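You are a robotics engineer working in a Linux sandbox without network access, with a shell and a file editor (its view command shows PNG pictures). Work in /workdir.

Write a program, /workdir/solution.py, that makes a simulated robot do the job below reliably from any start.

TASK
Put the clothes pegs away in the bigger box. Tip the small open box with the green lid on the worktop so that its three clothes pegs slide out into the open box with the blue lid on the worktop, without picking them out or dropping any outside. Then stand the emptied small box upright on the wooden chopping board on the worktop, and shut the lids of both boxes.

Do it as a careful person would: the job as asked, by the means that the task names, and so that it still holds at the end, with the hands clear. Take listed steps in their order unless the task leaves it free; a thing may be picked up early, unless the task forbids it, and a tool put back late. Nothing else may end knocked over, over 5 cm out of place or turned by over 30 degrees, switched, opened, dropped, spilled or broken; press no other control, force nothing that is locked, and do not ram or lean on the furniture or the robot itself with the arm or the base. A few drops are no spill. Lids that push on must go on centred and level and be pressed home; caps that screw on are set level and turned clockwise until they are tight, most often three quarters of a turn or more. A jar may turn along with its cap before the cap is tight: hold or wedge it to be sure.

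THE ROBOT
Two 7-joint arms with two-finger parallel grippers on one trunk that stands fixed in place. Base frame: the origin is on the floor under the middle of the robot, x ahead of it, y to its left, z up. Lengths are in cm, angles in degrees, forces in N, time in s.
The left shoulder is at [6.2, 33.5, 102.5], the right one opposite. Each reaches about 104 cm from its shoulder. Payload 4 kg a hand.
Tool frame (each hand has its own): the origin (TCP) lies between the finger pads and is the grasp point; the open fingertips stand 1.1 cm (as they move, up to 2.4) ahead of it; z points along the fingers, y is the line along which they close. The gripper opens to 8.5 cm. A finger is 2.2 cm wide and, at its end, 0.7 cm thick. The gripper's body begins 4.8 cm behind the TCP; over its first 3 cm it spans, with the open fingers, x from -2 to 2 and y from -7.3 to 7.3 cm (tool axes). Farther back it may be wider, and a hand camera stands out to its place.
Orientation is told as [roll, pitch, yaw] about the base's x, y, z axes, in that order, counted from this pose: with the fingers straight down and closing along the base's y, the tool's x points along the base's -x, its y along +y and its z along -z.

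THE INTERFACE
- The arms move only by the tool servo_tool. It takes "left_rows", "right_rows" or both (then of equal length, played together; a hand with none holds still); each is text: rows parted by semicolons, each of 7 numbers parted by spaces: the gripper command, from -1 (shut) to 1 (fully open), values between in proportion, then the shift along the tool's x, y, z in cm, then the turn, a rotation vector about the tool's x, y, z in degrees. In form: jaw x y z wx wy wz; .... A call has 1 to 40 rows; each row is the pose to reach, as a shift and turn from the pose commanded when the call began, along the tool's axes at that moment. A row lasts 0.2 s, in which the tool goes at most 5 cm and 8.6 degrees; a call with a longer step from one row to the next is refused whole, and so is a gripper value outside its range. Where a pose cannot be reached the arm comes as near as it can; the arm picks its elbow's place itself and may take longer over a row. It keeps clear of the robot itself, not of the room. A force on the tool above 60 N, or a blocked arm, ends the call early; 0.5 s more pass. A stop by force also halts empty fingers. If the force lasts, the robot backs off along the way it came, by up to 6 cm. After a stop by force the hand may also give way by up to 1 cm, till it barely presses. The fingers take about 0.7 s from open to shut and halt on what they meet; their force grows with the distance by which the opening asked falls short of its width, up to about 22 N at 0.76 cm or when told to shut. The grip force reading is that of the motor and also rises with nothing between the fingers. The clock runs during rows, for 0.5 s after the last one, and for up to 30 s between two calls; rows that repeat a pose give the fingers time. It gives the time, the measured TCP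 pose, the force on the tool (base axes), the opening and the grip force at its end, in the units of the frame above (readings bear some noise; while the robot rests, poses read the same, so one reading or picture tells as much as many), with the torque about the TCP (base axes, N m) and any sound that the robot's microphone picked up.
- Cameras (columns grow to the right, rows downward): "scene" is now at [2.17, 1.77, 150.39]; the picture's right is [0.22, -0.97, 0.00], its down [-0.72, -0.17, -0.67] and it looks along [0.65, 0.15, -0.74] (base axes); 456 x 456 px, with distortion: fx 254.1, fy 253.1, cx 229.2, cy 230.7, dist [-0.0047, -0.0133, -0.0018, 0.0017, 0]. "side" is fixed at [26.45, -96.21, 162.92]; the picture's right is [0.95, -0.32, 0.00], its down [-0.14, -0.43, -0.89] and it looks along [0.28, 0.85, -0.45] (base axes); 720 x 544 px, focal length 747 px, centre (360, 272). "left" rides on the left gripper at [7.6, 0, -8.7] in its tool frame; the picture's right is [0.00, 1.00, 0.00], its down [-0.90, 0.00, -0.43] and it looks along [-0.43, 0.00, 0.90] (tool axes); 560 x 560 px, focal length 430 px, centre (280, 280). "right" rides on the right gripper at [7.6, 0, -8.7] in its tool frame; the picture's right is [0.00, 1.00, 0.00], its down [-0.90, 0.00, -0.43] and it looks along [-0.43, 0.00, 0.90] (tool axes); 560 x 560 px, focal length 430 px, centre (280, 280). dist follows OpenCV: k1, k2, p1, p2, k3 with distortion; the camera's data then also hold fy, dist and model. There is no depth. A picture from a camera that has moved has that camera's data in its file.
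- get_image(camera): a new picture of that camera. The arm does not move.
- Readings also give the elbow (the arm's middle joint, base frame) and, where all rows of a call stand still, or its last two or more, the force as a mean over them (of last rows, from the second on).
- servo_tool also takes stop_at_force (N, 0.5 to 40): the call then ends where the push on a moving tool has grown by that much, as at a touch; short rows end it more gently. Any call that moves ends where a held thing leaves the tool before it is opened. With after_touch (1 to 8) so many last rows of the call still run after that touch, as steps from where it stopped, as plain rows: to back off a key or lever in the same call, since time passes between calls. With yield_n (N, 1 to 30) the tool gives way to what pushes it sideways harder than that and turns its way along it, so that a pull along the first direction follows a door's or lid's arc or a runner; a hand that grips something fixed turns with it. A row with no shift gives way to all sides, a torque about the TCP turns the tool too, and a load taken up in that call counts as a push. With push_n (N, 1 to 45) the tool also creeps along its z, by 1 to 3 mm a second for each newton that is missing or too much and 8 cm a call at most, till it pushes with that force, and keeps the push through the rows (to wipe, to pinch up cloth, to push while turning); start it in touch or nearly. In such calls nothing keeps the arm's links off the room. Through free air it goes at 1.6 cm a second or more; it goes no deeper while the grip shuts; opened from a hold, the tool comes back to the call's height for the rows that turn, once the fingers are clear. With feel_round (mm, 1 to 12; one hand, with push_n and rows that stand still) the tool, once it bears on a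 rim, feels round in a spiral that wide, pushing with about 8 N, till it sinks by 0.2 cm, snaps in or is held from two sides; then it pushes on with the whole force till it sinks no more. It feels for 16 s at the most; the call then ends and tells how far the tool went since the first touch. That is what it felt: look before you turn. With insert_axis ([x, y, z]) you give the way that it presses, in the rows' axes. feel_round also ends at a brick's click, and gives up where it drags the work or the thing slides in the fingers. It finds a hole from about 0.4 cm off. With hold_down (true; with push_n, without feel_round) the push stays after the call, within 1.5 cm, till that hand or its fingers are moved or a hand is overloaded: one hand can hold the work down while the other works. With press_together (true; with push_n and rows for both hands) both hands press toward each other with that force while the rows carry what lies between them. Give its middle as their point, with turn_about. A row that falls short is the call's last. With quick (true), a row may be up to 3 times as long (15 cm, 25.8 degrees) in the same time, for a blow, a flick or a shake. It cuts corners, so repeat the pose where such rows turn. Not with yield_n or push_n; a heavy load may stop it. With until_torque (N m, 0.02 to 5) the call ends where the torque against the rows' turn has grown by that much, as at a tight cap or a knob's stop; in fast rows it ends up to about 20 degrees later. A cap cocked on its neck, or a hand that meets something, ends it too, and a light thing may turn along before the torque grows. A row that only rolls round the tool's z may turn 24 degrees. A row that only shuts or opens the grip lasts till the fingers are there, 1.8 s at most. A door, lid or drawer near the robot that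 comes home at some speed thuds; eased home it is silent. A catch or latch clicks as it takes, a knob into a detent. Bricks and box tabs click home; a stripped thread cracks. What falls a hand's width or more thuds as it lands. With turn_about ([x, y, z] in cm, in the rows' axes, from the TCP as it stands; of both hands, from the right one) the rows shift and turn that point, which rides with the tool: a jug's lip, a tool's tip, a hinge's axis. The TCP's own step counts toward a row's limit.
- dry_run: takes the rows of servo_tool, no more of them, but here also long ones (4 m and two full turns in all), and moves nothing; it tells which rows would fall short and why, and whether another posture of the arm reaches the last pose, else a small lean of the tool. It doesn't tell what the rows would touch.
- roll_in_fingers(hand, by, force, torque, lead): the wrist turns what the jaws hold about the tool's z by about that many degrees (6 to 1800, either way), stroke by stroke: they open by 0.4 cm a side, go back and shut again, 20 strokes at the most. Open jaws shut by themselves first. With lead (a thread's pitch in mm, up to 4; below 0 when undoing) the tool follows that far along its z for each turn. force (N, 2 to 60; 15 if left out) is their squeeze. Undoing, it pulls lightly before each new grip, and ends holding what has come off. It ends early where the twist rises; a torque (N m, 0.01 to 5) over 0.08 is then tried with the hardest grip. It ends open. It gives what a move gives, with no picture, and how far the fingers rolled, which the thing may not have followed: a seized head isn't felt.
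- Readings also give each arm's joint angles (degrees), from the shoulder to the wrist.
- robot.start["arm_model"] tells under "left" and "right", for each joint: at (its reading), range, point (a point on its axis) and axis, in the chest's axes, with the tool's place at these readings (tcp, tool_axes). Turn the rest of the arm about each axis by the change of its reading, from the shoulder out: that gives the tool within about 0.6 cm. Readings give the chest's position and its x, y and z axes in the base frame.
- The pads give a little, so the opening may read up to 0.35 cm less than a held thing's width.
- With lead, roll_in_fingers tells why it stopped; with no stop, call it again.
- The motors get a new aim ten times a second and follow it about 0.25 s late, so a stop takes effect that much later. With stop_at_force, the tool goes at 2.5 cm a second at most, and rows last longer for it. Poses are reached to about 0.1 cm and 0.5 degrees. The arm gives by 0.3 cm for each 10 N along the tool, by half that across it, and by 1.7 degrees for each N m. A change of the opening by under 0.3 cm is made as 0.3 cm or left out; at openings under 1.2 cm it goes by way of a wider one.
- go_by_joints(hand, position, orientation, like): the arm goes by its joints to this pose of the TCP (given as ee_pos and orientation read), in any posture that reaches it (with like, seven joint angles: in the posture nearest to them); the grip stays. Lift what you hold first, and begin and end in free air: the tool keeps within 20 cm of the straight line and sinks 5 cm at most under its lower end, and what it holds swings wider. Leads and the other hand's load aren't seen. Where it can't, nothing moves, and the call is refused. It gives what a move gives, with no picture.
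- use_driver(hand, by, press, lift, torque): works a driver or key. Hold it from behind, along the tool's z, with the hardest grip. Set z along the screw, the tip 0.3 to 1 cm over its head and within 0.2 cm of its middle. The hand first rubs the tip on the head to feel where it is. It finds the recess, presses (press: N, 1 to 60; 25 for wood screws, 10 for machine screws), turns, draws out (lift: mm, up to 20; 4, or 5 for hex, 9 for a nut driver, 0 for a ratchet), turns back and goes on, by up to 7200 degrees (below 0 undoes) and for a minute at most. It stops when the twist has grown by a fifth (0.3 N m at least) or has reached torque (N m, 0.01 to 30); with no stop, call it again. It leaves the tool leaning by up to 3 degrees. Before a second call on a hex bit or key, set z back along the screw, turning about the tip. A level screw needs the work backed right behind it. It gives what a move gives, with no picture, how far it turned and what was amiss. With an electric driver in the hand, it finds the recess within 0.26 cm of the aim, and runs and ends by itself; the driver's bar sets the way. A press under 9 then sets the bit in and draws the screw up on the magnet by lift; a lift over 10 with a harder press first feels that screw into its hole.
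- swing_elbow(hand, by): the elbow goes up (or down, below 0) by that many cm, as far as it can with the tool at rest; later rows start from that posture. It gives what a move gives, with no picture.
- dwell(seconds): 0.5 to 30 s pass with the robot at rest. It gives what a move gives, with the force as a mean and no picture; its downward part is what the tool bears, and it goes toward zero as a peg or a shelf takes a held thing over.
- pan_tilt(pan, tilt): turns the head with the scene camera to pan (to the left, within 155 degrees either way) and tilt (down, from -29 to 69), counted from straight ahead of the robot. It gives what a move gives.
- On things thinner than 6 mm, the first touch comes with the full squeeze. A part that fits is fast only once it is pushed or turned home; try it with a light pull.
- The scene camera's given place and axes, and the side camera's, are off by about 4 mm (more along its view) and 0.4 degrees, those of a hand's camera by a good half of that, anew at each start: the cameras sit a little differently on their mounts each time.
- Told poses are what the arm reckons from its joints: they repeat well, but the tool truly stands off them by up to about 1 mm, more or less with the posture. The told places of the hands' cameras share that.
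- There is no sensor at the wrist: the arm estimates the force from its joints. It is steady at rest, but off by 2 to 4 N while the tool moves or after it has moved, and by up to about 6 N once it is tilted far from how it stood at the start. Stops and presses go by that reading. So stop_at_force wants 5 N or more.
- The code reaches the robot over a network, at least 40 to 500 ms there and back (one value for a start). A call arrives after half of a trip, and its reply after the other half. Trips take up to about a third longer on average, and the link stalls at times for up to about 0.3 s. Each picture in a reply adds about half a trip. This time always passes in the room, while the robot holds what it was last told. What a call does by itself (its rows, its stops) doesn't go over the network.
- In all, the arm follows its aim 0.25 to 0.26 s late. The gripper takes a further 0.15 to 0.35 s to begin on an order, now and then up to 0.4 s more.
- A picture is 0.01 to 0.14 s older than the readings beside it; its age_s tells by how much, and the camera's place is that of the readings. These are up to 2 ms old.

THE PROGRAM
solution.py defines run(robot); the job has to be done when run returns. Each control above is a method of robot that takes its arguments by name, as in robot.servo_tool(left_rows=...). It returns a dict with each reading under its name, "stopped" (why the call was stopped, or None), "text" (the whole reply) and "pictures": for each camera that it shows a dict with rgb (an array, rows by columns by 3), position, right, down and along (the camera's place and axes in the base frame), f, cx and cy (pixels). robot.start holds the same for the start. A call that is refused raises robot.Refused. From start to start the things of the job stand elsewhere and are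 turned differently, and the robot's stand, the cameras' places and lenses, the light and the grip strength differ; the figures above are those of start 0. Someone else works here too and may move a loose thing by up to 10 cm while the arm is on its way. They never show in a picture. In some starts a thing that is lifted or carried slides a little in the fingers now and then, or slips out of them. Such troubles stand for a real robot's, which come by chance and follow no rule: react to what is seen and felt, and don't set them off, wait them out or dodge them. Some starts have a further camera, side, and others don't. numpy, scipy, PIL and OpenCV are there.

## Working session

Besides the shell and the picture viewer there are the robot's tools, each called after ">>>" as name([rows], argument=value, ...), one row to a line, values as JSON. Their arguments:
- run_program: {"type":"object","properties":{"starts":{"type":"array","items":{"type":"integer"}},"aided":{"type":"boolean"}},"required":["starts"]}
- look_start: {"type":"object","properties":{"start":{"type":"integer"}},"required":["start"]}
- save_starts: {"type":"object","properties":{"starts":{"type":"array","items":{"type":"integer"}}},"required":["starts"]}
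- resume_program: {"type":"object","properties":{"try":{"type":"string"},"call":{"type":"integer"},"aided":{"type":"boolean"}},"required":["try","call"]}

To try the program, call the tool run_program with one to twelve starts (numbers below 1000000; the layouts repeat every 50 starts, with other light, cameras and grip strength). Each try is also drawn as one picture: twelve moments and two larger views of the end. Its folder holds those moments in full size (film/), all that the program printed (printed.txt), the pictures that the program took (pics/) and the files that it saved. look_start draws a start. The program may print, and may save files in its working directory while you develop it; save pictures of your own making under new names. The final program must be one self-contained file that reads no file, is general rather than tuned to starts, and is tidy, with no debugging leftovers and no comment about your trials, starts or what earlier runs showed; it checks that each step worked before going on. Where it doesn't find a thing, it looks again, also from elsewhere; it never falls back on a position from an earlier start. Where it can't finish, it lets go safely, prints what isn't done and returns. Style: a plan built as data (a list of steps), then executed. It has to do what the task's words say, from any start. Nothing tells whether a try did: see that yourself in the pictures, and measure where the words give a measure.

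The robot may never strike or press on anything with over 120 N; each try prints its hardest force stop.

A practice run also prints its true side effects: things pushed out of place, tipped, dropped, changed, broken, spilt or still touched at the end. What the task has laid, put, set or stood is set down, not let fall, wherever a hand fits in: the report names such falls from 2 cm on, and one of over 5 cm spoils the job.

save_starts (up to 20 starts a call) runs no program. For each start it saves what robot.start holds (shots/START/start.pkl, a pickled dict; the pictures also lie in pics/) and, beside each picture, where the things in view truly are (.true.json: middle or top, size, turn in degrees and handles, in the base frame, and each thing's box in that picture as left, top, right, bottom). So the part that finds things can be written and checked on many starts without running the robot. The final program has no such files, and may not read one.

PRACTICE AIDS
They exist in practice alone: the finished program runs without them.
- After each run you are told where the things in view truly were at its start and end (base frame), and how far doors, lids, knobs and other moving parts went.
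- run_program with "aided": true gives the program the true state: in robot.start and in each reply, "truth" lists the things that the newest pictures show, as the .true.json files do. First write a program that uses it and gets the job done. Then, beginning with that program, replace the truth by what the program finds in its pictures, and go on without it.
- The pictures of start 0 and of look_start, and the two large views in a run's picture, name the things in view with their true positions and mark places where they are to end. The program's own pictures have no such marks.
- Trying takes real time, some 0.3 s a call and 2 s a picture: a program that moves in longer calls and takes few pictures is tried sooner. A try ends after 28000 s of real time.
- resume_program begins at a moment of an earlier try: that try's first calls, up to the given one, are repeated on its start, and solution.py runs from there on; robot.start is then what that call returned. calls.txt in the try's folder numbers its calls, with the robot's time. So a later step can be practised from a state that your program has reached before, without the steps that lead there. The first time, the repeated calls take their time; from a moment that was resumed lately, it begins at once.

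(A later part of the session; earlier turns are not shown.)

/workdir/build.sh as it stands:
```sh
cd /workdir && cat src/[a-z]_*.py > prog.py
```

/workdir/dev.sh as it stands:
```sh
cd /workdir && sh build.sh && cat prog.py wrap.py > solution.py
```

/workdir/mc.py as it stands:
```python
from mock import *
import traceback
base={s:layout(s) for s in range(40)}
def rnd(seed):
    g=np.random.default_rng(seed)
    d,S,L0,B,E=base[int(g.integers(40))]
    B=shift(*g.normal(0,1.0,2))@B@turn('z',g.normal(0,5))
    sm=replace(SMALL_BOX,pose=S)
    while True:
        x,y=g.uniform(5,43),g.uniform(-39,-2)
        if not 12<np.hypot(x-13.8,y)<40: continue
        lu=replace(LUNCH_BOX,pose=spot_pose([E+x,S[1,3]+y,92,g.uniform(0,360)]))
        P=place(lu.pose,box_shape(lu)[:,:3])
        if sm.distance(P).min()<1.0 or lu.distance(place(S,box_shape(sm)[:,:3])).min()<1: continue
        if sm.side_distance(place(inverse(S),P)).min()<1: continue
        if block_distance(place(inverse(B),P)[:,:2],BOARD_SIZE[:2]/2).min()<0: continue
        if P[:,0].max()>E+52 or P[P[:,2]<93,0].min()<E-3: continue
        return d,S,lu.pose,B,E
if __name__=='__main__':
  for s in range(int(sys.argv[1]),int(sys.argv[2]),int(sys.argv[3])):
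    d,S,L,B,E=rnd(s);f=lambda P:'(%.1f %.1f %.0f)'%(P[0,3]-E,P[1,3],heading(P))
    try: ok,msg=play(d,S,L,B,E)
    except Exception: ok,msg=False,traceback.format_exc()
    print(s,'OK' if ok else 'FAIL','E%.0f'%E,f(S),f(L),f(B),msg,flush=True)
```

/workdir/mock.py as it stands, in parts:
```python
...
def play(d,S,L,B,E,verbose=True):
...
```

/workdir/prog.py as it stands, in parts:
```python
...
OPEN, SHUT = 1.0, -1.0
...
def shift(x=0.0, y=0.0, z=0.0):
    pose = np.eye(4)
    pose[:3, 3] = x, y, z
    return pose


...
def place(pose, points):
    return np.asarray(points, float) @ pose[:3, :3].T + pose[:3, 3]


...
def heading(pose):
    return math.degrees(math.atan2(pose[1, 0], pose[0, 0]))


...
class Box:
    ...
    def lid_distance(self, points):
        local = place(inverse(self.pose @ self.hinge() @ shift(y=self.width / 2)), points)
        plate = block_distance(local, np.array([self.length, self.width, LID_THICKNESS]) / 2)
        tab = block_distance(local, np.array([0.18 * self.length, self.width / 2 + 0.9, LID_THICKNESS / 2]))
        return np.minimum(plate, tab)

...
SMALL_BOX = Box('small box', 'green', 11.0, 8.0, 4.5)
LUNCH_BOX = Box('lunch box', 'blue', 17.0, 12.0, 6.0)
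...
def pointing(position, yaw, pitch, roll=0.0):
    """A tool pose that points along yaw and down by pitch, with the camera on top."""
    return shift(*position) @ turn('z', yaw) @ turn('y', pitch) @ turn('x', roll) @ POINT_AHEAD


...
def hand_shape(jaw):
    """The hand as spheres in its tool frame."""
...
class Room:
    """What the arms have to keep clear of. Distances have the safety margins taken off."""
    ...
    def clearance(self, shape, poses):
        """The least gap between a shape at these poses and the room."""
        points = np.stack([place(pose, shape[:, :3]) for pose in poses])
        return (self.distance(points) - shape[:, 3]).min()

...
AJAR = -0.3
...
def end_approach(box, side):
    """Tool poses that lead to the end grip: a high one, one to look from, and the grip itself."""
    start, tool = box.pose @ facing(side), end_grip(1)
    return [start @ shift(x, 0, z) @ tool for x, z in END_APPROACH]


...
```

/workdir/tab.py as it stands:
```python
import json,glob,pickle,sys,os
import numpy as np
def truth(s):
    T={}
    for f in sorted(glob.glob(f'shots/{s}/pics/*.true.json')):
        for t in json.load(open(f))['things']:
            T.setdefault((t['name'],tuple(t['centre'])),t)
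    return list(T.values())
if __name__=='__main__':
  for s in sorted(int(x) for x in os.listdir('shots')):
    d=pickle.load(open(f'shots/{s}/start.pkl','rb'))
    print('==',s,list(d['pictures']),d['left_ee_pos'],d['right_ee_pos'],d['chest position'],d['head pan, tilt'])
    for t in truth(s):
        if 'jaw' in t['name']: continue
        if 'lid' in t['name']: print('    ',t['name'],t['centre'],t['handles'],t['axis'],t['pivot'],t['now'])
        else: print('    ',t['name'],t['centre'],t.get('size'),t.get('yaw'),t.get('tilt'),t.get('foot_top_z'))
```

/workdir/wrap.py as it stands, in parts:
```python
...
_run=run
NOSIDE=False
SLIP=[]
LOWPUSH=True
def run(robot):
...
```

>>> run_program(starts=[171,163,185,186], aided=true)

```text
start 171: the program ran to its end; ended at 297 s after 169 calls; force stops 0; side effects: none; picture: runs/035_start171/film.png
truly, at the start (base frame, cm): snack box middle [57.0, 0.0, 94.2], turned 0.0 degrees; lunch box middle [70.1, -22.4, 95.0], turned -83.0 degrees; clothes peg middle [57.0, 2.0, 92.9], turned 0.0 degrees; clothes peg middle [57.0, 0.0, 92.9], turned 0.0 degrees; clothes peg middle [57.0, -2.0, 92.9], turned 0.0 degrees; bamboo chopping board middle [55.1, 33.2, 92.6], turned 95.0 degrees; snack box lid middle [57.0, 5.9, 100.4], turned to 115.0 degrees (shut 0.0, open 115.0); lunch box lid middle [78.7, -21.3, 103.7], turned to 115.0 degrees (shut 0.0, open 115.0); clothes peg jaw middle [57.0, 2.0, 93.8], turned to -0.0 degrees (shut 0.0, open 13.0); clothes peg jaw middle [57.0, 0.0, 93.8], turned to -0.0 degrees (shut 0.0, open 13.0); clothes peg jaw middle [57.0, -2.0, 93.8], turned to -0.0 degrees (shut 0.0, open 13.0); sticky note middle [69.0, -3.5, 150.5], turned -90.0 degrees
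truly, at the end (base frame, cm): snack box middle [54.4, 32.4, 95.5], turned 42.0 degrees; lunch box middle [69.0, -22.6, 95.0], turned -82.0 degrees; clothes peg middle [70.4, -26.5, 93.5], turned 18.0 degrees; clothes peg middle [69.6, -25.4, 93.5], turned 19.0 degrees; clothes peg middle [69.6, -24.2, 93.5], turned 20.0 degrees; bamboo chopping board middle [55.1, 33.2, 92.6], turned 95.0 degrees; snack box lid middle [54.5, 32.3, 98.1], turned to -0.0 degrees (shut 0.0, open 115.0); lunch box lid middle [68.9, -22.6, 98.3], turned to -0.0 degrees (shut 0.0, open 115.0)
truly, parts that move: snack box lid turns from 0 (shut) to 115 (open) degrees: 115 at the start, -0 to 115 on the way, -0 at the end; lunch box lid turns from 0 (shut) to 115 (open) degrees: 115 at the start, -0 to 115 on the way, -0 at the end; clothes peg jaw turns from 0 (shut) to 13 (open) degrees: -0 at the start, -0 to -0 on the way, -0 at the end; clothes peg jaw turns from 0 (shut) to 13 (open) degrees: -0 at the start, -0 to -0 on the way, -0 at the end; clothes peg jaw turns from 0 (shut) to 13 (open) degrees: -0 at the start, -0 to -0 on the way, -0 at the end; clothes peg jaw turns from 0 (shut) to 13 (open) degrees: -0 at the start, -0 to -0 on the way, -0 at the end; bowl cupboard drawer slides from 0 (shut) to 410 (open) mm: 0 at the start, 0 to 0 on the way, 0 at the end; food box cupboard drawer slides from 0 (shut) to 410 (open) mm: 0 at the start, 0 to 0 on the way, 0 at the end
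The pegs are in the lunch box, the small box stands on the board and both lids are shut.
pegs in 3 out 0

start 163: the program ran to its end; ended at 243 s after 173 calls; force stops 0; side effects: none; picture: runs/035_start163/film.png
truly, at the start (base frame, cm): snack box middle [52.0, 0.0, 94.2], turned 0.0 degrees; lunch box middle [75.7, -16.8, 95.0], turned -121.0 degrees; clothes peg middle [52.0, 2.0, 92.9], turned 0.0 degrees; clothes peg middle [52.0, 0.0, 92.9], turned 0.0 degrees; clothes peg middle [52.0, -2.0, 92.9], turned 0.0 degrees; bamboo chopping board middle [57.5, 42.3, 92.6], turned -13.0 degrees; snack box lid middle [52.0, 5.9, 100.4], turned to 115.0 degrees (shut 0.0, open 115.0); lunch box lid middle [83.1, -21.3, 103.7], turned to 115.0 degrees (shut 0.0, open 115.0); clothes peg jaw middle [52.0, 2.0, 93.8], turned to -0.0 degrees (shut 0.0, open 13.0); clothes peg jaw middle [52.0, 0.0, 93.8], turned to -0.0 degrees (shut 0.0, open 13.0); clothes peg jaw middle [52.0, -2.0, 93.8], turned to -0.0 degrees (shut 0.0, open 13.0); sticky note middle [63.9, -3.5, 150.5], turned -90.0 degrees
truly, at the end (base frame, cm): snack box middle [57.4, 41.7, 95.5], turned 61.0 degrees; lunch box middle [75.3, -16.5, 95.0], turned -121.0 degrees; clothes peg middle [75.4, -14.8, 93.5], turned -20.0 degrees; bamboo chopping board middle [57.5, 42.3, 92.6], turned -13.0 degrees; snack box lid middle [57.6, 41.6, 98.1], turned to -0.0 degrees (shut 0.0, open 115.0); lunch box lid middle [75.2, -16.4, 98.3], turned to -0.0 degrees (shut 0.0, open 115.0); sticky note middle [63.9, -3.5, 150.5], turned -90.0 degrees
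truly, parts that move: snack box lid turns from 0 (shut) to 115 (open) degrees: 115 at the start, -0 to 115 on the way, -0 at the end; lunch box lid turns from 0 (shut) to 115 (open) degrees: 115 at the start, -0 to 115 on the way, -0 at the end; clothes peg jaw turns from 0 (shut) to 13 (open) degrees: -0 at the start, -0 to -0 on the way, -0 at the end; clothes peg jaw turns from 0 (shut) to 13 (open) degrees: -0 at the start, -0 to -0 on the way, -0 at the end; clothes peg jaw turns from 0 (shut) to 13 (open) degrees: -0 at the start, -0 to -0 on the way, -0 at the end; lid turns from 0 (shut) to 82 (open) degrees: -0 at the start, -0 to -0 on the way, -0 at the end; switch turns from 0 (shut) to 14 (open) degrees: 0 at the start, 0 to 0 on the way, 0 at the end; bowl cupboard drawer slides from 0 (shut) to 410 (open) mm: 0 at the start, 0 to 0 on the way, 0 at the end
The pegs are in the lunch box, the small box stands on the board and both lids are shut.
pegs in 3 out 0

start 185: the program ran to its end; ended at 314 s after 198 calls; force stops 0; side effects: none; picture: runs/035_start185/film.png
truly, at the start (base frame, cm): snack box middle [47.0, 5.0, 94.2], turned 0.0 degrees; lunch box middle [57.8, -14.1, 95.0], turned -62.0 degrees; clothes peg middle [47.0, 7.0, 92.9], turned 0.0 degrees; clothes peg middle [47.0, 5.0, 92.9], turned 0.0 degrees; clothes peg middle [47.0, 3.0, 92.9], turned 0.0 degrees; bamboo chopping board middle [51.5, 32.0, 92.6], turned 88.0 degrees; snack box lid middle [47.0, 10.9, 100.4], turned to 115.0 degrees (shut 0.0, open 115.0); lunch box lid middle [65.5, -10.0, 103.7], turned to 115.0 degrees (shut 0.0, open 115.0); clothes peg jaw middle [47.0, 7.0, 93.8], turned to -0.0 degrees (shut 0.0, open 13.0);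 clothes peg jaw middle [47.0, 5.0, 93.8], turned to -0.0 degrees (shut 0.0, open 13.0); clothes peg jaw middle [47.0, 3.0, 93.8], turned to -0.0 degrees (shut 0.0, open 13.0); sticky note middle [58.9, 1.5, 150.5], turned -90.0 degrees
truly, at the end (base frame, cm): snack box middle [51.9, 31.7, 95.5], turned 44.0 degrees; lunch box middle [56.8, -14.6, 95.0], turned -62.0 degrees; clothes peg middle [53.9, -17.5, 93.5], turned -63.0 degrees; clothes peg middle [55.3, -15.3, 92.9], turned -73.0 degrees; bamboo chopping board middle [51.5, 32.0, 92.6], turned 88.0 degrees; snack box lid middle [52.0, 31.6, 98.1], turned to -0.0 degrees (shut 0.0, open 115.0); lunch box lid middle [56.7, -14.6, 98.3], turned to -0.0 degrees (shut 0.0, open 115.0); sticky note middle [58.9, 1.5, 150.5], turned -90.0 degrees
truly, parts that move: snack box lid turns from 0 (shut) to 115 (open) degrees: 115 at the start, -0 to 115 on the way, -0 at the end; lunch box lid turns from 0 (shut) to 115 (open) degrees: 115 at the start, -0 to 115 on the way, -0 at the end; clothes peg jaw turns from 0 (shut) to 13 (open) degrees: -0 at the start, -0 to -0 on the way, -0 at the end; clothes peg jaw turns from 0 (shut) to 13 (open) degrees: -0 at the start, -0 to -0 on the way, -0 at the end; clothes peg jaw turns from 0 (shut) to 13 (open) degrees: -0 at the start, -0 to -0 on the way, -0 at the end; lid turns from 0 (shut) to 82 (open) degrees: -0 at the start, -0 to -0 on the way, -0 at the end; bowl cupboard drawer slides from 0 (shut) to 410 (open) mm: 0 at the start, 0 to 0 on the way, 0 at the end; switch turns from 0 (shut) to 14 (open) degrees: 0 at the start, 0 to 0 on the way, 0 at the end
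The pegs are in the lunch box, the small box stands on the board and both lids are shut.
pegs in 3 out 0

start 186: the program ran to its end; ended at 281 s after 164 calls; force stops 0; side effects: none; picture: runs/035_start186/film.png
truly, at the start (base frame, cm): snack box middle [57.0, 5.0, 94.2], turned 0.0 degrees; lunch box middle [66.6, -26.7, 95.0], turned -53.0 degrees; clothes peg middle [57.0, 7.0, 92.9], turned 0.0 degrees; clothes peg middle [57.0, 5.0, 92.9], turned 0.0 degrees; clothes peg middle [57.0, 3.0, 92.9], turned 0.0 degrees; bamboo chopping board middle [59.1, 38.4, 92.6], turned -64.0 degrees; snack box lid middle [57.0, 10.9, 100.4], turned to 115.0 degrees (shut 0.0, open 115.0); lunch box lid middle [73.6, -21.5, 103.7], turned to 115.0 degrees (shut 0.0, open 115.0); clothes peg jaw middle [57.0, 7.0, 93.8], turned to -0.0 degrees (shut 0.0, open 13.0); clothes peg jaw middle [57.0, 5.0, 93.8], turned to -0.0 degrees (shut 0.0, open 13.0); clothes peg jaw middle [57.0, 3.0, 93.8], turned to -0.0 degrees (shut 0.0, open 13.0); sticky note middle [68.9, 1.5, 150.5], turned -90.0 degrees
truly, at the end (base frame, cm): snack box middle [59.3, 38.1, 95.5], turned 16.0 degrees; lunch box middle [66.3, -26.9, 95.0], turned -53.0 degrees; clothes peg middle [62.2, -29.2, 93.5], turned -55.0 degrees; clothes peg middle [64.9, -24.8, 93.5], turned -29.0 degrees; clothes peg middle [68.0, -23.0, 92.9], turned -58.0 degrees; bamboo chopping board middle [59.1, 38.4, 92.6], turned -64.0 degrees; snack box lid middle [59.3, 37.9, 98.1], turned to -0.0 degrees (shut 0.0, open 115.0); lunch box lid middle [66.2, -27.0, 98.3], turned to -0.0 degrees (shut 0.0, open 115.0)
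truly, parts that move: snack box lid turns from 0 (shut) to 115 (open) degrees: 115 at the start, -0 to 115 on the way, -0 at the end; lunch box lid turns from 0 (shut) to 115 (open) degrees: 115 at the start, -0 to 115 on the way, -0 at the end; clothes peg jaw turns from 0 (shut) to 13 (open) degrees: -0 at the start, -0 to -0 on the way, -0 at the end; clothes peg jaw turns from 0 (shut) to 13 (open) degrees: -0 at the start, -0 to -0 on the way, -0 at the end; clothes peg jaw turns from 0 (shut) to 13 (open) degrees: -0 at the start, -0 to -0 on the way, -0 at the end; food box cupboard drawer slides from 0 (shut) to 410 (open) mm: 0 at the start, 0 to 0 on the way, 0 at the end; bowl cupboard drawer slides from 0 (shut) to 410 (open) mm: 0 at the start, 0 to 0 on the way, 0 at the end; clothes peg jaw turns from 0 (shut) to 13 (open) degrees: -0 at the start, -0 to -0 on the way, -0 at the end
The pegs are in the lunch box, the small box stands on the board and both lids are shut.
pegs in 3 out 0
```

```bash
cd /workdir; python3 summ.py 035 | cut -c1-600; for s in 171 185; do grep -a -A12 "way reach the blue" runs/035_start$s/log.txt | grep -av "pic " | sed -E 's/ +/ /g' | cut -c1-150; done
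```

```text
035_start163 grip/box:l c5.5 y0 p23 | lunch box c5.5 | board c0.9 | reach/green lid:r c0.4 y52 p18 | reach/green lid:l c0.0 y-60 p62 | [128]click | 
   !![139] SETBACK (low push) 31
   | reach/blue lid:r c9.6 y-0 p27 | [161]click maxerr [0.6 0.5 1.2 1.1]
035_start171 grip/box:l c5.7 y-0 p23 | lunch box c5.6 | board c0.6 | reach/green lid:r c0.4 y36 p18 | reach/green lid:l c0.1 y-60 p62 | [126]click | 
   !![136] SETBACK (low push) 32
   | reach/blue lid:r c8.6 y30 p32 | [158]click maxerr [0.4 0.3 1.6 1.4]
035_start185 grip/box:l c4.3 y-0 p23 | lunch box c4.2 | [57]thud, thud | board c0.6 | reach/green lid:r c0.4 y36 p18 | reach/green lid:l c0.0 y-45 p76 | [148]click | 
   !![159] SETBACK (low push) 31
   | reach/blue lid:l c8.6 y15 p32 | [183]click maxerr [0.4 0.5 1.3 1.5]
035_start186 grip/box:r c4.5 y0 p23 | lunch box c4.4 | [49]thud, thud, thud | board c0.0 | reach/green lid:l c1.2 y-21 p52 | reach/green lid:l c0.0 y-30 p62 | [123]click | 
   !![133] SETBACK (low push) 32
   | reach/blue lid:r c8.6 y45 p32 | [154]click maxerr [0.4 0.4 0.9 1.9]
[140 249.5] way reach the blue lid right c8.6 yaw 30 pitch 32 0.1s
[141 250.6] servo r 1 j-1.0 [ 80.8 -23.5 115.5] err [ 0. -0. -0.] F [0.6 0.9 0.2] w 0.0 [ 8.3 31.2 21.4 72.6 -66.7 43.9 72.6] dq 0 {'stop_at_force': 1
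[145 250.6] locate True lunch [ 70. -22.4 92. ] -82.3 lid 115.0 ERR [-0.1 0. ] 0.7 lid 0.0 tilt 0 0.4s
[146 258.4] servo r 15 j-1.0 [ 84.5 -21.1 110.3] err [-0. -0. 0.] F [-0.3 -0.2 0.4] w 0.0 [ 7.9 38.1 18.1 69.7 -70.6 39.8 76.1] dq 1 {'stop_at_force':
[150 258.4] locate True lunch [ 70.1 -22.3 92. ] -82.3 lid 115.0 ERR [0. 0.1] 0.7 lid -0.0 tilt 0 0.3s
[165 263.4] way reach the blue lid left c8.6 yaw 15 pitch 32 0.2s
[166 264.3] servo l 1 j-1.0 [ 66.3 -8.2 115.7] err [0.1 0. 0. ] F [-1. -0.4 0.2] w 0.0 [ 52. 41.7 -4.4 51.8 -119.8 -71.5 97.3] dq 0 {'stop_at_force': 
[170 264.3] locate True lunch [ 57.8 -14. 92. ] -62.0 lid 115.3 ERR [0. 0.1] 0.0 lid 0.3 tilt 0 0.3s
[171 270.6] servo l 15 j-1.0 [ 70.2 -7. 110.3] err [-0.1 -0. -0. ] F [ 1.8 -1.9 1.9] w 0.0 [ 49.2 45.4 -2.4 54.4 -119.2 -64.8 94.4] dq 1 {'stop_at_for
[175 270.6] locate True lunch [ 57.9 -14. 92. ] -61.9 lid 115.3 ERR [0.1 0.1] 0.1 lid 0.3 tilt 0 0.3s
```

```bash
cd /workdir; sed -i 's/LOWPUSH=True/LOWPUSH=False/' wrap.py; cat > dC2.py <<'EOF'
from mc import *
for seed in map(int,sys.argv[1:]):
  d,S,L,B,E=rnd(seed)
  room=Room(E,B,replace(SMALL_BOX,pose=S),replace(LUNCH_BOX,pose=L));rest=replace(room,small=None);box=room.small
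  x, y, z = box.length / 2 - 0.14, box.width / 2 - 0.14, box.height + 0.5
  sh=hand_shape(AJAR)
  for position, yaw in (((0, -y, z), 0), ((0, -y, z), 180), ((-x, -0.7, z), -90), ((x, -0.7, z), -90),((-x, -0.7, z), 90), ((x, -0.7, z), 90)):
    o=[]
    for p in (110,100,90,80,70,60):
        ps=[shift(z=h)@S@pointing(position,yaw,p) for h in (6,3,0)]
        own=min((box.lid_distance(place(q,sh[:,:3]))-sh[:,3]).min() for q in ps)
        o.append('p%d %.1f/%.1f'%(p,rest.clearance(sh,ps),own))
    print(position,yaw,*o)
  print([[round(rest.clearance(hand_shape(OPEN),[p]),1) for p in end_approach(room.small,1)]])
EOF
OMP_NUM_THREADS=1 python3 dC2.py 128
```

```text
(0, -3.86, 5.0) 0 p110 -1.6/3.6 p100 -1.6/3.8 p90 -1.8/3.9 p80 -2.9/3.8 p70 -3.6/3.6 p60 -4.3/3.3
(0, -3.86, 5.0) 180 p110 -3.6/3.6 p100 -2.9/3.8 p90 -2.2/3.9 p80 -2.0/3.8 p70 -1.6/3.6 p60 -1.4/3.3
(-5.36, -0.7, 5.0) -90 p110 -4.5/3.0 p100 -3.0/3.2 p90 -2.5/3.2 p80 -2.5/1.5 p70 -2.7/-0.2 p60 -1.0/-1.2
(5.36, -0.7, 5.0) -90 p110 -2.4/3.0 p100 -2.2/3.2 p90 -1.0/3.2 p80 0.6/1.5 p70 2.0/-0.2 p60 2.9/-1.2
(-5.36, -0.7, 5.0) 90 p110 0.6/-0.4 p100 -0.8/-0.1 p90 -2.0/0.7 p80 -3.0/2.3 p70 -4.5/3.0 p60 -4.6/2.8
(5.36, -0.7, 5.0) 90 p110 2.8/-0.4 p100 2.0/-0.1 p90 1.8/0.7 p80 0.8/2.3 p70 -0.5/3.0 p60 -2.4/2.8
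[[np.float64(-0.3), np.float64(0.3), np.float64(-0.1)]]
```

```bash
cd /workdir; cat > mc2.py <<'EOF'
"""only the take-planning, lunch box near the small box"""
from mc import *
import prog
def grips8(box):
    x, y, z = box.length / 2 - 0.14, box.width / 2 - 0.14, box.height + 0.5
    return [pointing((e*x,-0.7,z),yaw,p) for e in (-1,1) for yaw,p in ((90,85),(-90,80))]
old=prog.rim_grips;n=0
for s in range(int(sys.argv[1]),int(sys.argv[2]),2):
    d,S,L,B,E=rnd(s)
    if np.linalg.norm(L[:2,3]-S[:2,3])>23: continue
    room=Room(E,B,replace(SMALL_BOX,pose=S),replace(LUNCH_BOX,pose=L));rest=replace(room,small=None);n+=1
    if rest.clearance(hand_shape(OPEN),end_approach(room.small,1))>0.05: continue
    f=lambda gs:[round(float(rest.clearance(hand_shape(AJAR),[shift(z=z)@S@g for z in (6,3,0)])),1) for g in gs]
    a,b=f(old(room.small)),f(grips8(room.small))
    print(s,'(%.1f %.1f %.0f)'%(L[0,3]-E,L[1,3]-S[1,3],heading(L)),a,b,'OLD-NONE' if max(a)<0 else '','NEW-NONE' if max(a+b)<0 else '',flush=True)
print(n)
EOF
export OMP_NUM_THREADS=1; python3 mc2.py 0 2000 > /tmp/a0 & python3 mc2.py 1 2000 > /tmp/a1; wait; cat /tmp/a0 /tmp/a1 | wc -l; tail -qn1 /tmp/a0 /tmp/a1; cat /tmp/a0 /tmp/a1 | grep -c OLD-NONE;  cat /tmp/a0 /tmp/a1 | grep -c NEW-NONE; cat /tmp/a0 /tmp/a1 | grep NONE | head -70
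```

```text
29
270
250
2
1
128 (8.0 -17.3 -29) [-1.8, -2.2, -2.5, -1.0] [-2.0, -2.5, 1.6, 0.6] OLD-NONE 
1479 (9.8 -16.8 -1) [-3.2, -3.2, -2.7, -1.9] [-1.8, -2.4, -1.7, -1.8] OLD-NONE NEW-NONE
```

```bash
cd /workdir; sh dev.sh; mkdir -p /tmp/mcw; cp prog.py mock.py mc.py tab.py /tmp/mcw/; ln -sfn /workdir/shots /tmp/mcw/shots; cd /tmp/mcw; export OMP_NUM_THREADS=1 OPENBLAS_NUM_THREADS=1; python3 - <<'EOF'
from mc import *
for s in (122,177,181,97):
    print(s,*play(*rnd(s)),flush=True)
EOF
nohup python3 mc.py 200 600 2 > /tmp/mc0.txt 2>&1 &
cd /tmp/mcw; nohup python3 mc.py 201 600 2 > /tmp/mc1.txt 2>&1 &
sleep 5
```

```text
122 True 11s n80 grip:r c5.8 y0 p23 h5 | POUR c5.8 z7.3 s12 | put 0.0 | green:l c1.2 y-21 p52 h6 | green:l c0.0 y-30 p62 h1 | blue:r c8.6 y0 p32 h4
177 True 37s n74 grip:r c5.6 y0 p23 h5 | POUR c6.3 z7.3 s12 | put 0.3 | green:l c1.5 y-28 p61 h6 | green:l c0.0 y-30 p62 h2 | blue:r c9.3 y-30 p27 h6
181 True 27s n71 grip:r c5.4 y0 p23 h5 | POUR c6.7 z7.4 s12 | put 0.3 | green:l c1.5 y-28 p61 h6 | green:l c0.0 y-30 p62 h2 | blue:l c9.3 y-30 p27 h6
97 False 17s n76 grip:l c6.3 y0 p23 h7 | POUR c6.2 z7.3 s12 | put 0.3 | green:r c0.4 y21 p18 h11 | green:l c0.0 y-30 p62 h2
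     shut the lunch box: no arm can reach the blue lid
     Not done: shut the lunch box; take the hands away and check.
```

```bash
while pgrep -f "mc.py 20" >/dev/null; do sleep 10; done; cat /tmp/mc0.txt /tmp/mc1.txt | grep -c OK;  cat /tmp/mc0.txt /tmp/mc1.txt | grep -B1 '^     ' | grep -v "Not done" | cut -c1-200
```

```text
Still running in the background as job /tmp/bash_jobs.1000/af4769bfdc30 (pid 11092).
```

```bash
sleep 560; cat /tmp/mc0.txt /tmp/mc1.txt | grep -c OK;  cat /tmp/mc0.txt /tmp/mc1.txt | grep -B1 '^     ' | grep -v "Not done" | cut -c1-200
```

```text
123
```

```bash
sleep 570; cat /tmp/mc0.txt /tmp/mc1.txt | grep -c OK;  cat /tmp/mc0.txt /tmp/mc1.txt | grep -B1 '^     ' | grep -v "Not done" | cut -c1-200
```

```text
204
```

```bash
sleep 575
```

```text
(no output)
```

```bash
sleep 575
```

```text
(no output)
```

```bash
sleep 570; cat /tmp/mc0.txt /tmp/mc1.txt | grep -c OK;  cat /tmp/mc0.txt /tmp/mc1.txt | grep -B1 '^     ' | grep -v "Not done" | cut -c1-200
```

```text
317
```

```bash
cd /workdir; sed -n '/^def park_pose/,/def hand(self/p' src/e_job.py
```

```text
def park_pose(arm):
    """Out of the way, with the hand's camera looking over the worktop."""
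    return pointing((42, 38 * arm.outward, 133), -38 * arm.outward, 28)


class Job:
    """What is known about the room and the job, and the steps that carry the job on."""

    def __init__(self, robot):
        self.robot = robot
        self.readings = dict(robot.start)
        self.arms = {name: Arm(robot, self.readings, name) for name in HANDS}
        self.parks = {name: list(arm.postures(park_pose(arm))) for name, arm in self.arms.items()}
        self.room = Room()
        self.surveyed = self.emptied = self.stood = self.pegs_seen = self.finished = False
        self.lids_touched, self.shut = set(), set()
        self.holder = None      # the arm that has the small box in its end grip
        self.side = 1           # the side of that hand on which the lid is
        self.grip = None        # that tool's pose in the small box's frame
        self.grip_seen = []     # for each look at that hand since it gripped, whether it showed that pose
        self.misview = None     # how far the hand's camera misplaces the box, in the tool frame
        self.trail = None       # the poses through which that hand last carried the box
        self.bad_stands = []    # the small box's poses on the board at which no hand could get at its lid
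        self.pourings = self.resettings = 0
        self.first_views = {name: View(picture, self.outline()) for name, picture in robot.start['pictures'].items()}
        self.offsets = {name: finger_offsets(self.first_views[name], self.arms[name].pose) for name in HANDS}

    # ------------------------------------------------------------ looking

    def outline(self, load=True):
        """What may hide things from a camera: the arms, and the small box if it is in a hand."""
        shapes = [arm.shape(arm.joints, hand_shape(arm.width / 4.25 - 1)) for arm in self.arms.values()]
        if load and self.holder is not None:
            shapes.append(moved_shape(self.holder.pose @ inverse(self.grip), rod((-3, 0, 2.2), (3, 0, 2.2), 3.8, 2)))
        return np.vstack(shapes)

    def view(self, camera, load=True):
        picture = self.robot.get_image(camera=camera)['pictures'][camera]
        seen = picture, self.outline(load), self.first_views[camera].tint
        if camera not in HANDS:
            return View(*seen)
        if self.arms[camera].width > 8.4:
            self.offsets[camera] += finger_offsets(View(*seen), self.arms[camera].pose)
        return View(*seen, float(np.median(self.offsets[camera])) if self.offsets[camera] else None)

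    def look(self):
        return [self.view(camera) for camera in self.first_views]

    def other_looks(self, about, busy=None):
        """Views with the free hands out of the way, and then with one looking from place after place."""
        free = [arm for arm in self.arms.values() if arm is not busy and (self.emptied or arm is not self.holder)]
        targets = [] if about is None else [(*about[:2], -30), (*about[:2], 40)]
        if busy is None:
            targets += [(self.room.edge + x, y, yaw) for x, y, yaw in LOOKOUTS]
        bearing = math.degrees(math.atan2(targets[0][1], targets[0][0]))
        self.readings.update(self.robot.pan_tilt(pan=bearing / 2, tilt=48))
        self.park(*free)
        yield self.look()
        for x, y, yaw in targets:
            poses = [pointing((x, y, WORKTOP + 10), yaw + change, pitch) @ shift(z=-distance)
                     for change in (0, -25, 25, -50, 50) for pitch in (40, 55) for distance in (30, 40)]
            ways = [Way(0.5 * i, [pose], [arm.name for arm in free]) for i, pose in enumerate(poses)
                    if self.room.clearance(hand_shape(OPEN), [pose]) > 4]
            for _, _, arm, joints in self.rank(ways)[:8]:
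                route = self.free_way(arm, joints)
                if route is not None:
                    arm.swing(route)
                    views = self.look()
                    self.park(arm)
                    yield views
                    break

    def search(self, what, finder, views=None, about=None):
        """What the finder makes of the views; failing that, of others."""
        for seen in itertools.chain([views or self.look()], self.other_looks(about)):
            found = finder(seen)
            if found is not None:
                return found
        self.surveyed = False
        raise Setback(f'no camera shows the {what}')

    def find(self, which, views):
        known = getattr(self.room, which)
        model, levels = (SMALL_BOX, (WORKTOP, BOARD_TOP)) if which == 'small' else (LUNCH_BOX, (WORKTOP,))
        angles = LID_ANGLES if known and which in self.lids_touched else (LID_OPEN,)
        return find_box(views, known or model, levels, angles, self.room)

    def note(self, which, box):
        """Keep a box's new place, and tell whether it is about where it was last known."""
        known = getattr(self.room, which) or box
        setattr(self.room, which, box)
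        return near(known.pose, box.pose, 2.0, 8) and abs(box.lid - known.lid) < 15

    def locate(self, which, views=None):
        known = getattr(self.room, which)
        about = None if known is None else known.position
        self.note(which, self.search(f'{which} box', lambda seen: self.find(which, seen), views, about))

    def recheck(self, which, busy, views=None):
        """Look for a box past an arm that stays where it is, and tell whether the box has stayed too.

        It is taken to have stayed if every look is blocked and none speaks against it.
        """
        known, missed = getattr(self.room, which), False
        for seen in itertools.chain([views or self.look()], self.other_looks(known.position, busy)):
            if box := self.find(which, seen):
                return self.note(which, box)
            missed |= sum(lid_shares(view, known)[1] for view in seen) > 0.1
        if missed:
            self.surveyed = False
            raise Setback(f'the {which} box has gone out of sight')
        return True

    def locate_board(self, views=None):
        known = self.room.board
        self.room.board = self.search('chopping board', lambda seen: find_board(seen, known), views,
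                                      None if known is None else known[:3, 3])

    def glance_at_board(self):
        """Keep the board's place up to date if it shows from where the cameras are, and tell whether it does."""
        board = find_board(self.look(), self.room.board)
        if board is not None:
            self.room.board = board
        return board is not None

    def confirm(self, arm, which):
        """Before a hand goes on toward a box: make sure that neither box has moved since the way was planned."""
        views, other = self.look(), 'lunch' if which == 'small' else 'small'
        in_place = {which: self.recheck(which, arm, views)}
        if other == 'small' and self.holder:
            grip = self.grip
            self.feel_grip()
            in_place[other] = near(grip, self.grip, 0.6, 4) and arm.holds(BOX_WIDTHS)
        elif box := self.find(other, views):
            in_place[other] = self.note(other, box)
        for name, unmoved in in_place.items():
            if not unmoved:
                raise Setback(f'the {name} box is no longer where it was')

    # ------------------------------------------------------------ moving

    def other(self, arm):
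        return next(other for other in self.arms.values() if other is not arm)

    def hand(self, arm):
```

```bash
for i in $(seq 56); do pgrep -f "python.* mc.py 20" >/dev/null || break; sleep 10; done; cat /tmp/mc0.txt /tmp/mc1.txt | grep -c OK;  cat /tmp/mc0.txt /tmp/mc1.txt | grep -B1 '^     ' | grep -v "Not done" | cut -c1-200; cat /tmp/mc0.txt /tmp/mc1.txt | grep -c "mock:"; cat /tmp/mc0.txt /tmp/mc1.txt | grep -c NOCARRY; cat /tmp/mc0.txt /tmp/mc1.txt | grep -oE " [0-9]+s n" | tr -d 'sn' | sort -n | tail -5
```

```text
385
51
11
 143 
 149 
 151 
 156 
 165 
```

```bash
kill -- -$(cat /tmp/bash_jobs.1000/af4769bfdc30/pid); ps aux | grep "mc.py" | grep -v grep | cut -c1-150; cat /tmp/mc0.txt /tmp/mc1.txt | grep -A1 "mock:" | grep -v "^--" | cut -c1-190 | head -50
```

```text
   mock: elbow 108.35760843091322
   mock: elbow 101.8463450134127
204 OK E43 (13.8 -5.0 0) (34.0 -28.2 19) (19.9 34.7 116) 17s n89 grip:r c4.8 y0 p23 h5 | POUR c4.8 z10.6 s12 | put 0.0 | green:l c1.2 y-21 p52 h6 | green:l c0.0 y-30 p62 h1 | blue:r c0.6 y-3
   mock: elbow 113.61181443539257
208 OK E33 (13.8 5.0 0) (40.9 -24.0 53) (16.8 30.6 92) 42s n110 move:l c1.7 y-90 p90 h3 | grip:r c17.0 y60 p23 h9 | POUR c17.0 z19.1 s12 | put 0.3 | green:l c1.2 y-6 p52 h10 | green:l c0.0 y
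   mock: elbow 112.79655797177418
   mock: elbow 112.5663495897424
268 OK E43 (13.8 0.0 0) (38.3 -12.6 -160) (17.2 39.5 -23) 15s n87 grip:l c6.0 y0 p23 h5 | POUR c6.0 z7.3 s12 | put 1.2 | green:l c0.4 y-54 p18 h2 | green:l c0.0 y-45 p62 h2 | blue:r c2.6 y15
   mock: elbow 109.56248888469514
   mock: elbow 104.40988165489148
420 OK E33 (13.8 5.0 0) (23.9 -11.2 33) (14.6 34.7 -177) 32s n87 grip:r c5.4 y0 p23 h7 | POUR c7.6 z11.5 s4 | put 0.3 | green:l c1.5 y-28 p61 h6 | green:l c0.0 y-30 p62 h2 | blue:l c0.0 y-30
   mock: elbow 110.45228549012606
   mock: elbow 104.41934544186937
446 OK E33 (13.8 -5.0 0) (32.7 -26.1 32) (16.8 43.9 -4) 67s n92 grip:r c4.6 y0 p23 h5 | POUR c4.6 z11.1 s12 | put 0.3 | green:l c1.2 y-6 p52 h7 | green:l c0.0 y-15 p62 h2 | blue:r c0.6 y-15 
   mock: elbow 110.70181197641114
464 OK E38 (13.8 -5.0 0) (7.0 -26.2 -13) (21.3 26.7 3) 69s n78 grip:r c6.1 y0 p23 h6 | POUR c6.1 z7.3 s12 | put 0.6 | green:r c1.2 y9 p52 h5 | green:l c0.1 y-60 p62 h2 | blue:l c0.0 y-75 p62
   mock: elbow 112.5655952537251
484 OK E38 (13.8 0.0 0) (7.1 -23.0 6) (18.5 28.9 88) 69s n75 grip:r c6.6 y0 p23 h5 | POUR c7.2 z7.4 s12 | put 0.6 | green:r c0.9 y22 p40 h3 | green:l c0.0 y-45 p76 h2 | blue:l c0.0 y-60 p62 
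   mock: elbow 111.13874882386716
   mock: elbow 107.7259665969531
536 OK E43 (13.8 0.0 0) (13.6 -24.6 36) (23.6 31.2 79) 16s n81 grip:r c4.6 y0 p23 h5 | POUR c4.6 z10.4 s4 | put 0.3 | green:r c0.4 y21 p18 h1 | green:l c0.0 y-30 p62 h2 | blue:r c0.0 y45 p76
   mock: elbow 113.23886922383616
572 OK E38 (13.8 0.0 0) (32.8 -29.6 37) (16.0 35.6 168) 11s n89 grip:r c6.0 y0 p23 h6 | POUR c6.0 z9.8 s12 | put 0.0 | green:l c1.2 y-21 p52 h6 | green:l c0.0 y-45 p62 h1 | blue:r c0.7 y0 p5
   mock: elbow 112.71237784846508
576 OK E33 (13.8 -5.0 0) (16.4 -27.6 112) (16.9 41.7 -4) 19s n78 grip:l c9.0 y0 p23 h6 | POUR c9.0 z15.5 s4 | put 1.2 | green:l c0.4 y-54 p18 h2 | green:l c0.0 y-15 p62 h2 | blue:r c0.0 y60 
   mock: elbow 112.47524672596785
   mock: elbow 109.00298503499286
201 OK E33 (13.8 0.0 0) (31.0 -19.8 54) (13.0 28.9 -101) 118s n88 grip:r c9.5 y0 p23 h6 | POUR c9.5 z12.3 s12 | put 2.1 | green:l c1.5 y-28 p61 h6 | green:l c0.0 y-30 p62 h2 | blue:r c0.7 y1
   mock: elbow 113.77262947175987
213 OK E38 (13.8 0.0 0) (15.1 -37.2 -6) (15.1 39.6 -118) 81s n78 grip:r c7.0 y0 p23 h6 | POUR c7.0 z7.3 s12 | put 0.0 | green:l c1.2 y-21 p52 h5 | green:l c0.0 y-45 p62 h1 | blue:r c0.0 y0 p
   mock: elbow 111.47003169618979
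   mock: elbow 105.78363736248494
299 OK E38 (13.8 -5.0 0) (29.1 -25.3 22) (14.0 26.3 96) 65s n85 grip:r c4.5 y0 p23 h5 | POUR c4.5 z11.1 s12 | put 0.0 | green:l c1.2 y-21 p52 h6 | green:l c0.0 y-45 p62 h1 | blue:r c0.0 y-15
   mock: elbow 112.64321993023823
   mock: elbow 109.24370649594476
301 OK E38 (13.8 5.0 0) (38.6 -6.9 35) (18.9 32.4 -174) 13s n88 grip:r c4.8 y0 p23 h7 | POUR c4.8 z10.5 s4 | put 0.0 | green:l c1.2 y-21 p52 h6 | green:l c0.0 y-45 p62 h1 | blue:l c1.5 y-30 
   mock: elbow 110.6962302436873
   mock: elbow 107.02275326066592
323 OK E38 (13.8 -5.0 0) (21.9 -33.9 34) (15.4 28.0 108) 51s n87 grip:r c4.8 y0 p23 h5 | POUR c4.8 z10.7 s12 | put 0.0 | green:l c1.2 y-21 p52 h6 | green:l c0.0 y-45 p62 h1 | blue:r c0.0 y-0
   mock: elbow 112.69116710616123
   mock: elbow 106.78268638920183
   mock: elbow 103.58677832388565
329 OK E33 (13.8 0.0 0) (40.4 -29.7 37) (16.6 38.1 -76) 13s n91 grip:r c10.9 y0 p23 h6 | POUR c10.9 z13.3 s12 | put 0.3 | green:l c1.2 y-6 p52 h6 | green:l c0.0 y-30 p62 h1 | blue:r c4.3 y-1
   mock: elbow 113.92998975111897
   mock: elbow 108.11438038640604
   mock: elbow 104.41730973702236
347 OK E33 (13.8 0.0 0) (39.4 -7.7 127) (17.2 36.9 -81) 28s n112 move:r c1.5 y180 p90 h3 | grip:l c4.9 y30 p23 h10 | POUR c4.9 z10.9 s12 | put 0.9 | green:r c0.4 y69 p18 h10 | green:l c0.0 y
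   mock: elbow 112.08752232353604
   mock: elbow 107.67355115518528
379 OK E33 (13.8 0.0 0) (6.4 -34.9 11) (15.9 41.1 -83) 165s n84 grip:r c7.8 y0 p23 h5 | POUR c7.8 z8.2 s12 | NOCARRY | green:l c1.2 y9 p52 h9 | green:l c0.0 y-15 p62 h1 | blue:r c0.0 y15 p76
```

```bash
cd /tmp/mcw; cat /tmp/mc0.txt /tmp/mc1.txt | grep -E " 1[2-9][0-9]s n" | cut -c1-90; cat > mem.py <<'EOF'
from mc import *
import resource
print('base',resource.getrusage(0).ru_maxrss//1024)
for s in map(int,sys.argv[1:]):
    ok,msg=play(*rnd(s));print(s,ok,msg[:20],resource.getrusage(0).ru_maxrss//1024,flush=True)
EOF
OMP_NUM_THREADS=1 python3 mem.py 200 202 204 206 379 201
```

```text
422 OK E33 (13.8 0.0 0) (11.0 -19.0 37) (21.9 37.7 -114) 143s n75 grip:r c8.7 y0 p23 h5 | 
434 OK E33 (13.8 5.0 0) (5.2 -26.6 82) (19.2 29.7 79) 156s n95 move:r c0.3 y180 p90 h4 | g
458 OK E33 (13.8 0.0 0) (30.8 -31.8 43) (12.0 32.4 -90) 124s n82 grip:r c4.6 y0 p23 h6 | P
530 OK E33 (13.8 0.0 0) (22.9 -29.8 -4) (13.8 31.3 -94) 151s n76 grip:l c4.3 y0 p23 h3 | P
251 OK E33 (13.8 0.0 0) (27.9 -29.7 70) (10.8 42.4 -99) 149s n76 grip:r c12.6 y0 p23 h6 | 
317 OK E38 (13.8 0.0 0) (10.6 -27.2 39) (16.1 39.3 164) 123s n72 grip:r c6.3 y0 p23 h5 | P
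379 OK E33 (13.8 0.0 0) (6.4 -34.9 11) (15.9 41.1 -83) 165s n84 grip:r c7.8 y0 p23 h5 | PO
383 OK E33 (13.8 0.0 0) (18.1 -35.7 68) (20.8 38.1 -103) 137s n76 grip:r c7.0 y0 p23 h5 | 
413 OK E33 (13.8 0.0 0) (12.8 -24.5 51) (12.3 30.4 -103) 140s n69 grip:r c3.8 y0 p23 h6 | 
505 OK E38 (13.8 -5.0 0) (34.6 -25.1 28) (12.5 26.2 96) 135s n87 grip:r c4.1 y0 p23 h5 | P
base 232
200 True 23s n91 move:r c1.5  326
202 True 16s n85 grip:l c6.8  395
   mock: elbow 108.35760843091322
   mock: elbow 101.8463450134127
204 True 16s n89 grip:r c4.8  463
206 True 16s n87 grip:l c7.1  535
   mock: elbow 112.08752232353604
   mock: elbow 107.67355115518528
379 True 152s n84 grip:r c7.8 535
   mock: elbow 112.47524672596785
   mock: elbow 109.00298503499286
201 True 114s n88 grip:r c9.5 535
```

```bash
cd /workdir; kill 11078; sed -i 's/^NOSIDE=False/NOSIDE=True/' wrap.py; grep -n "^NOSIDE\|^SLIP\|^LOWPUSH" wrap.py; sh dev.sh
```

```text
6:NOSIDE=True
7:SLIP=[]
8:LOWPUSH=False
```

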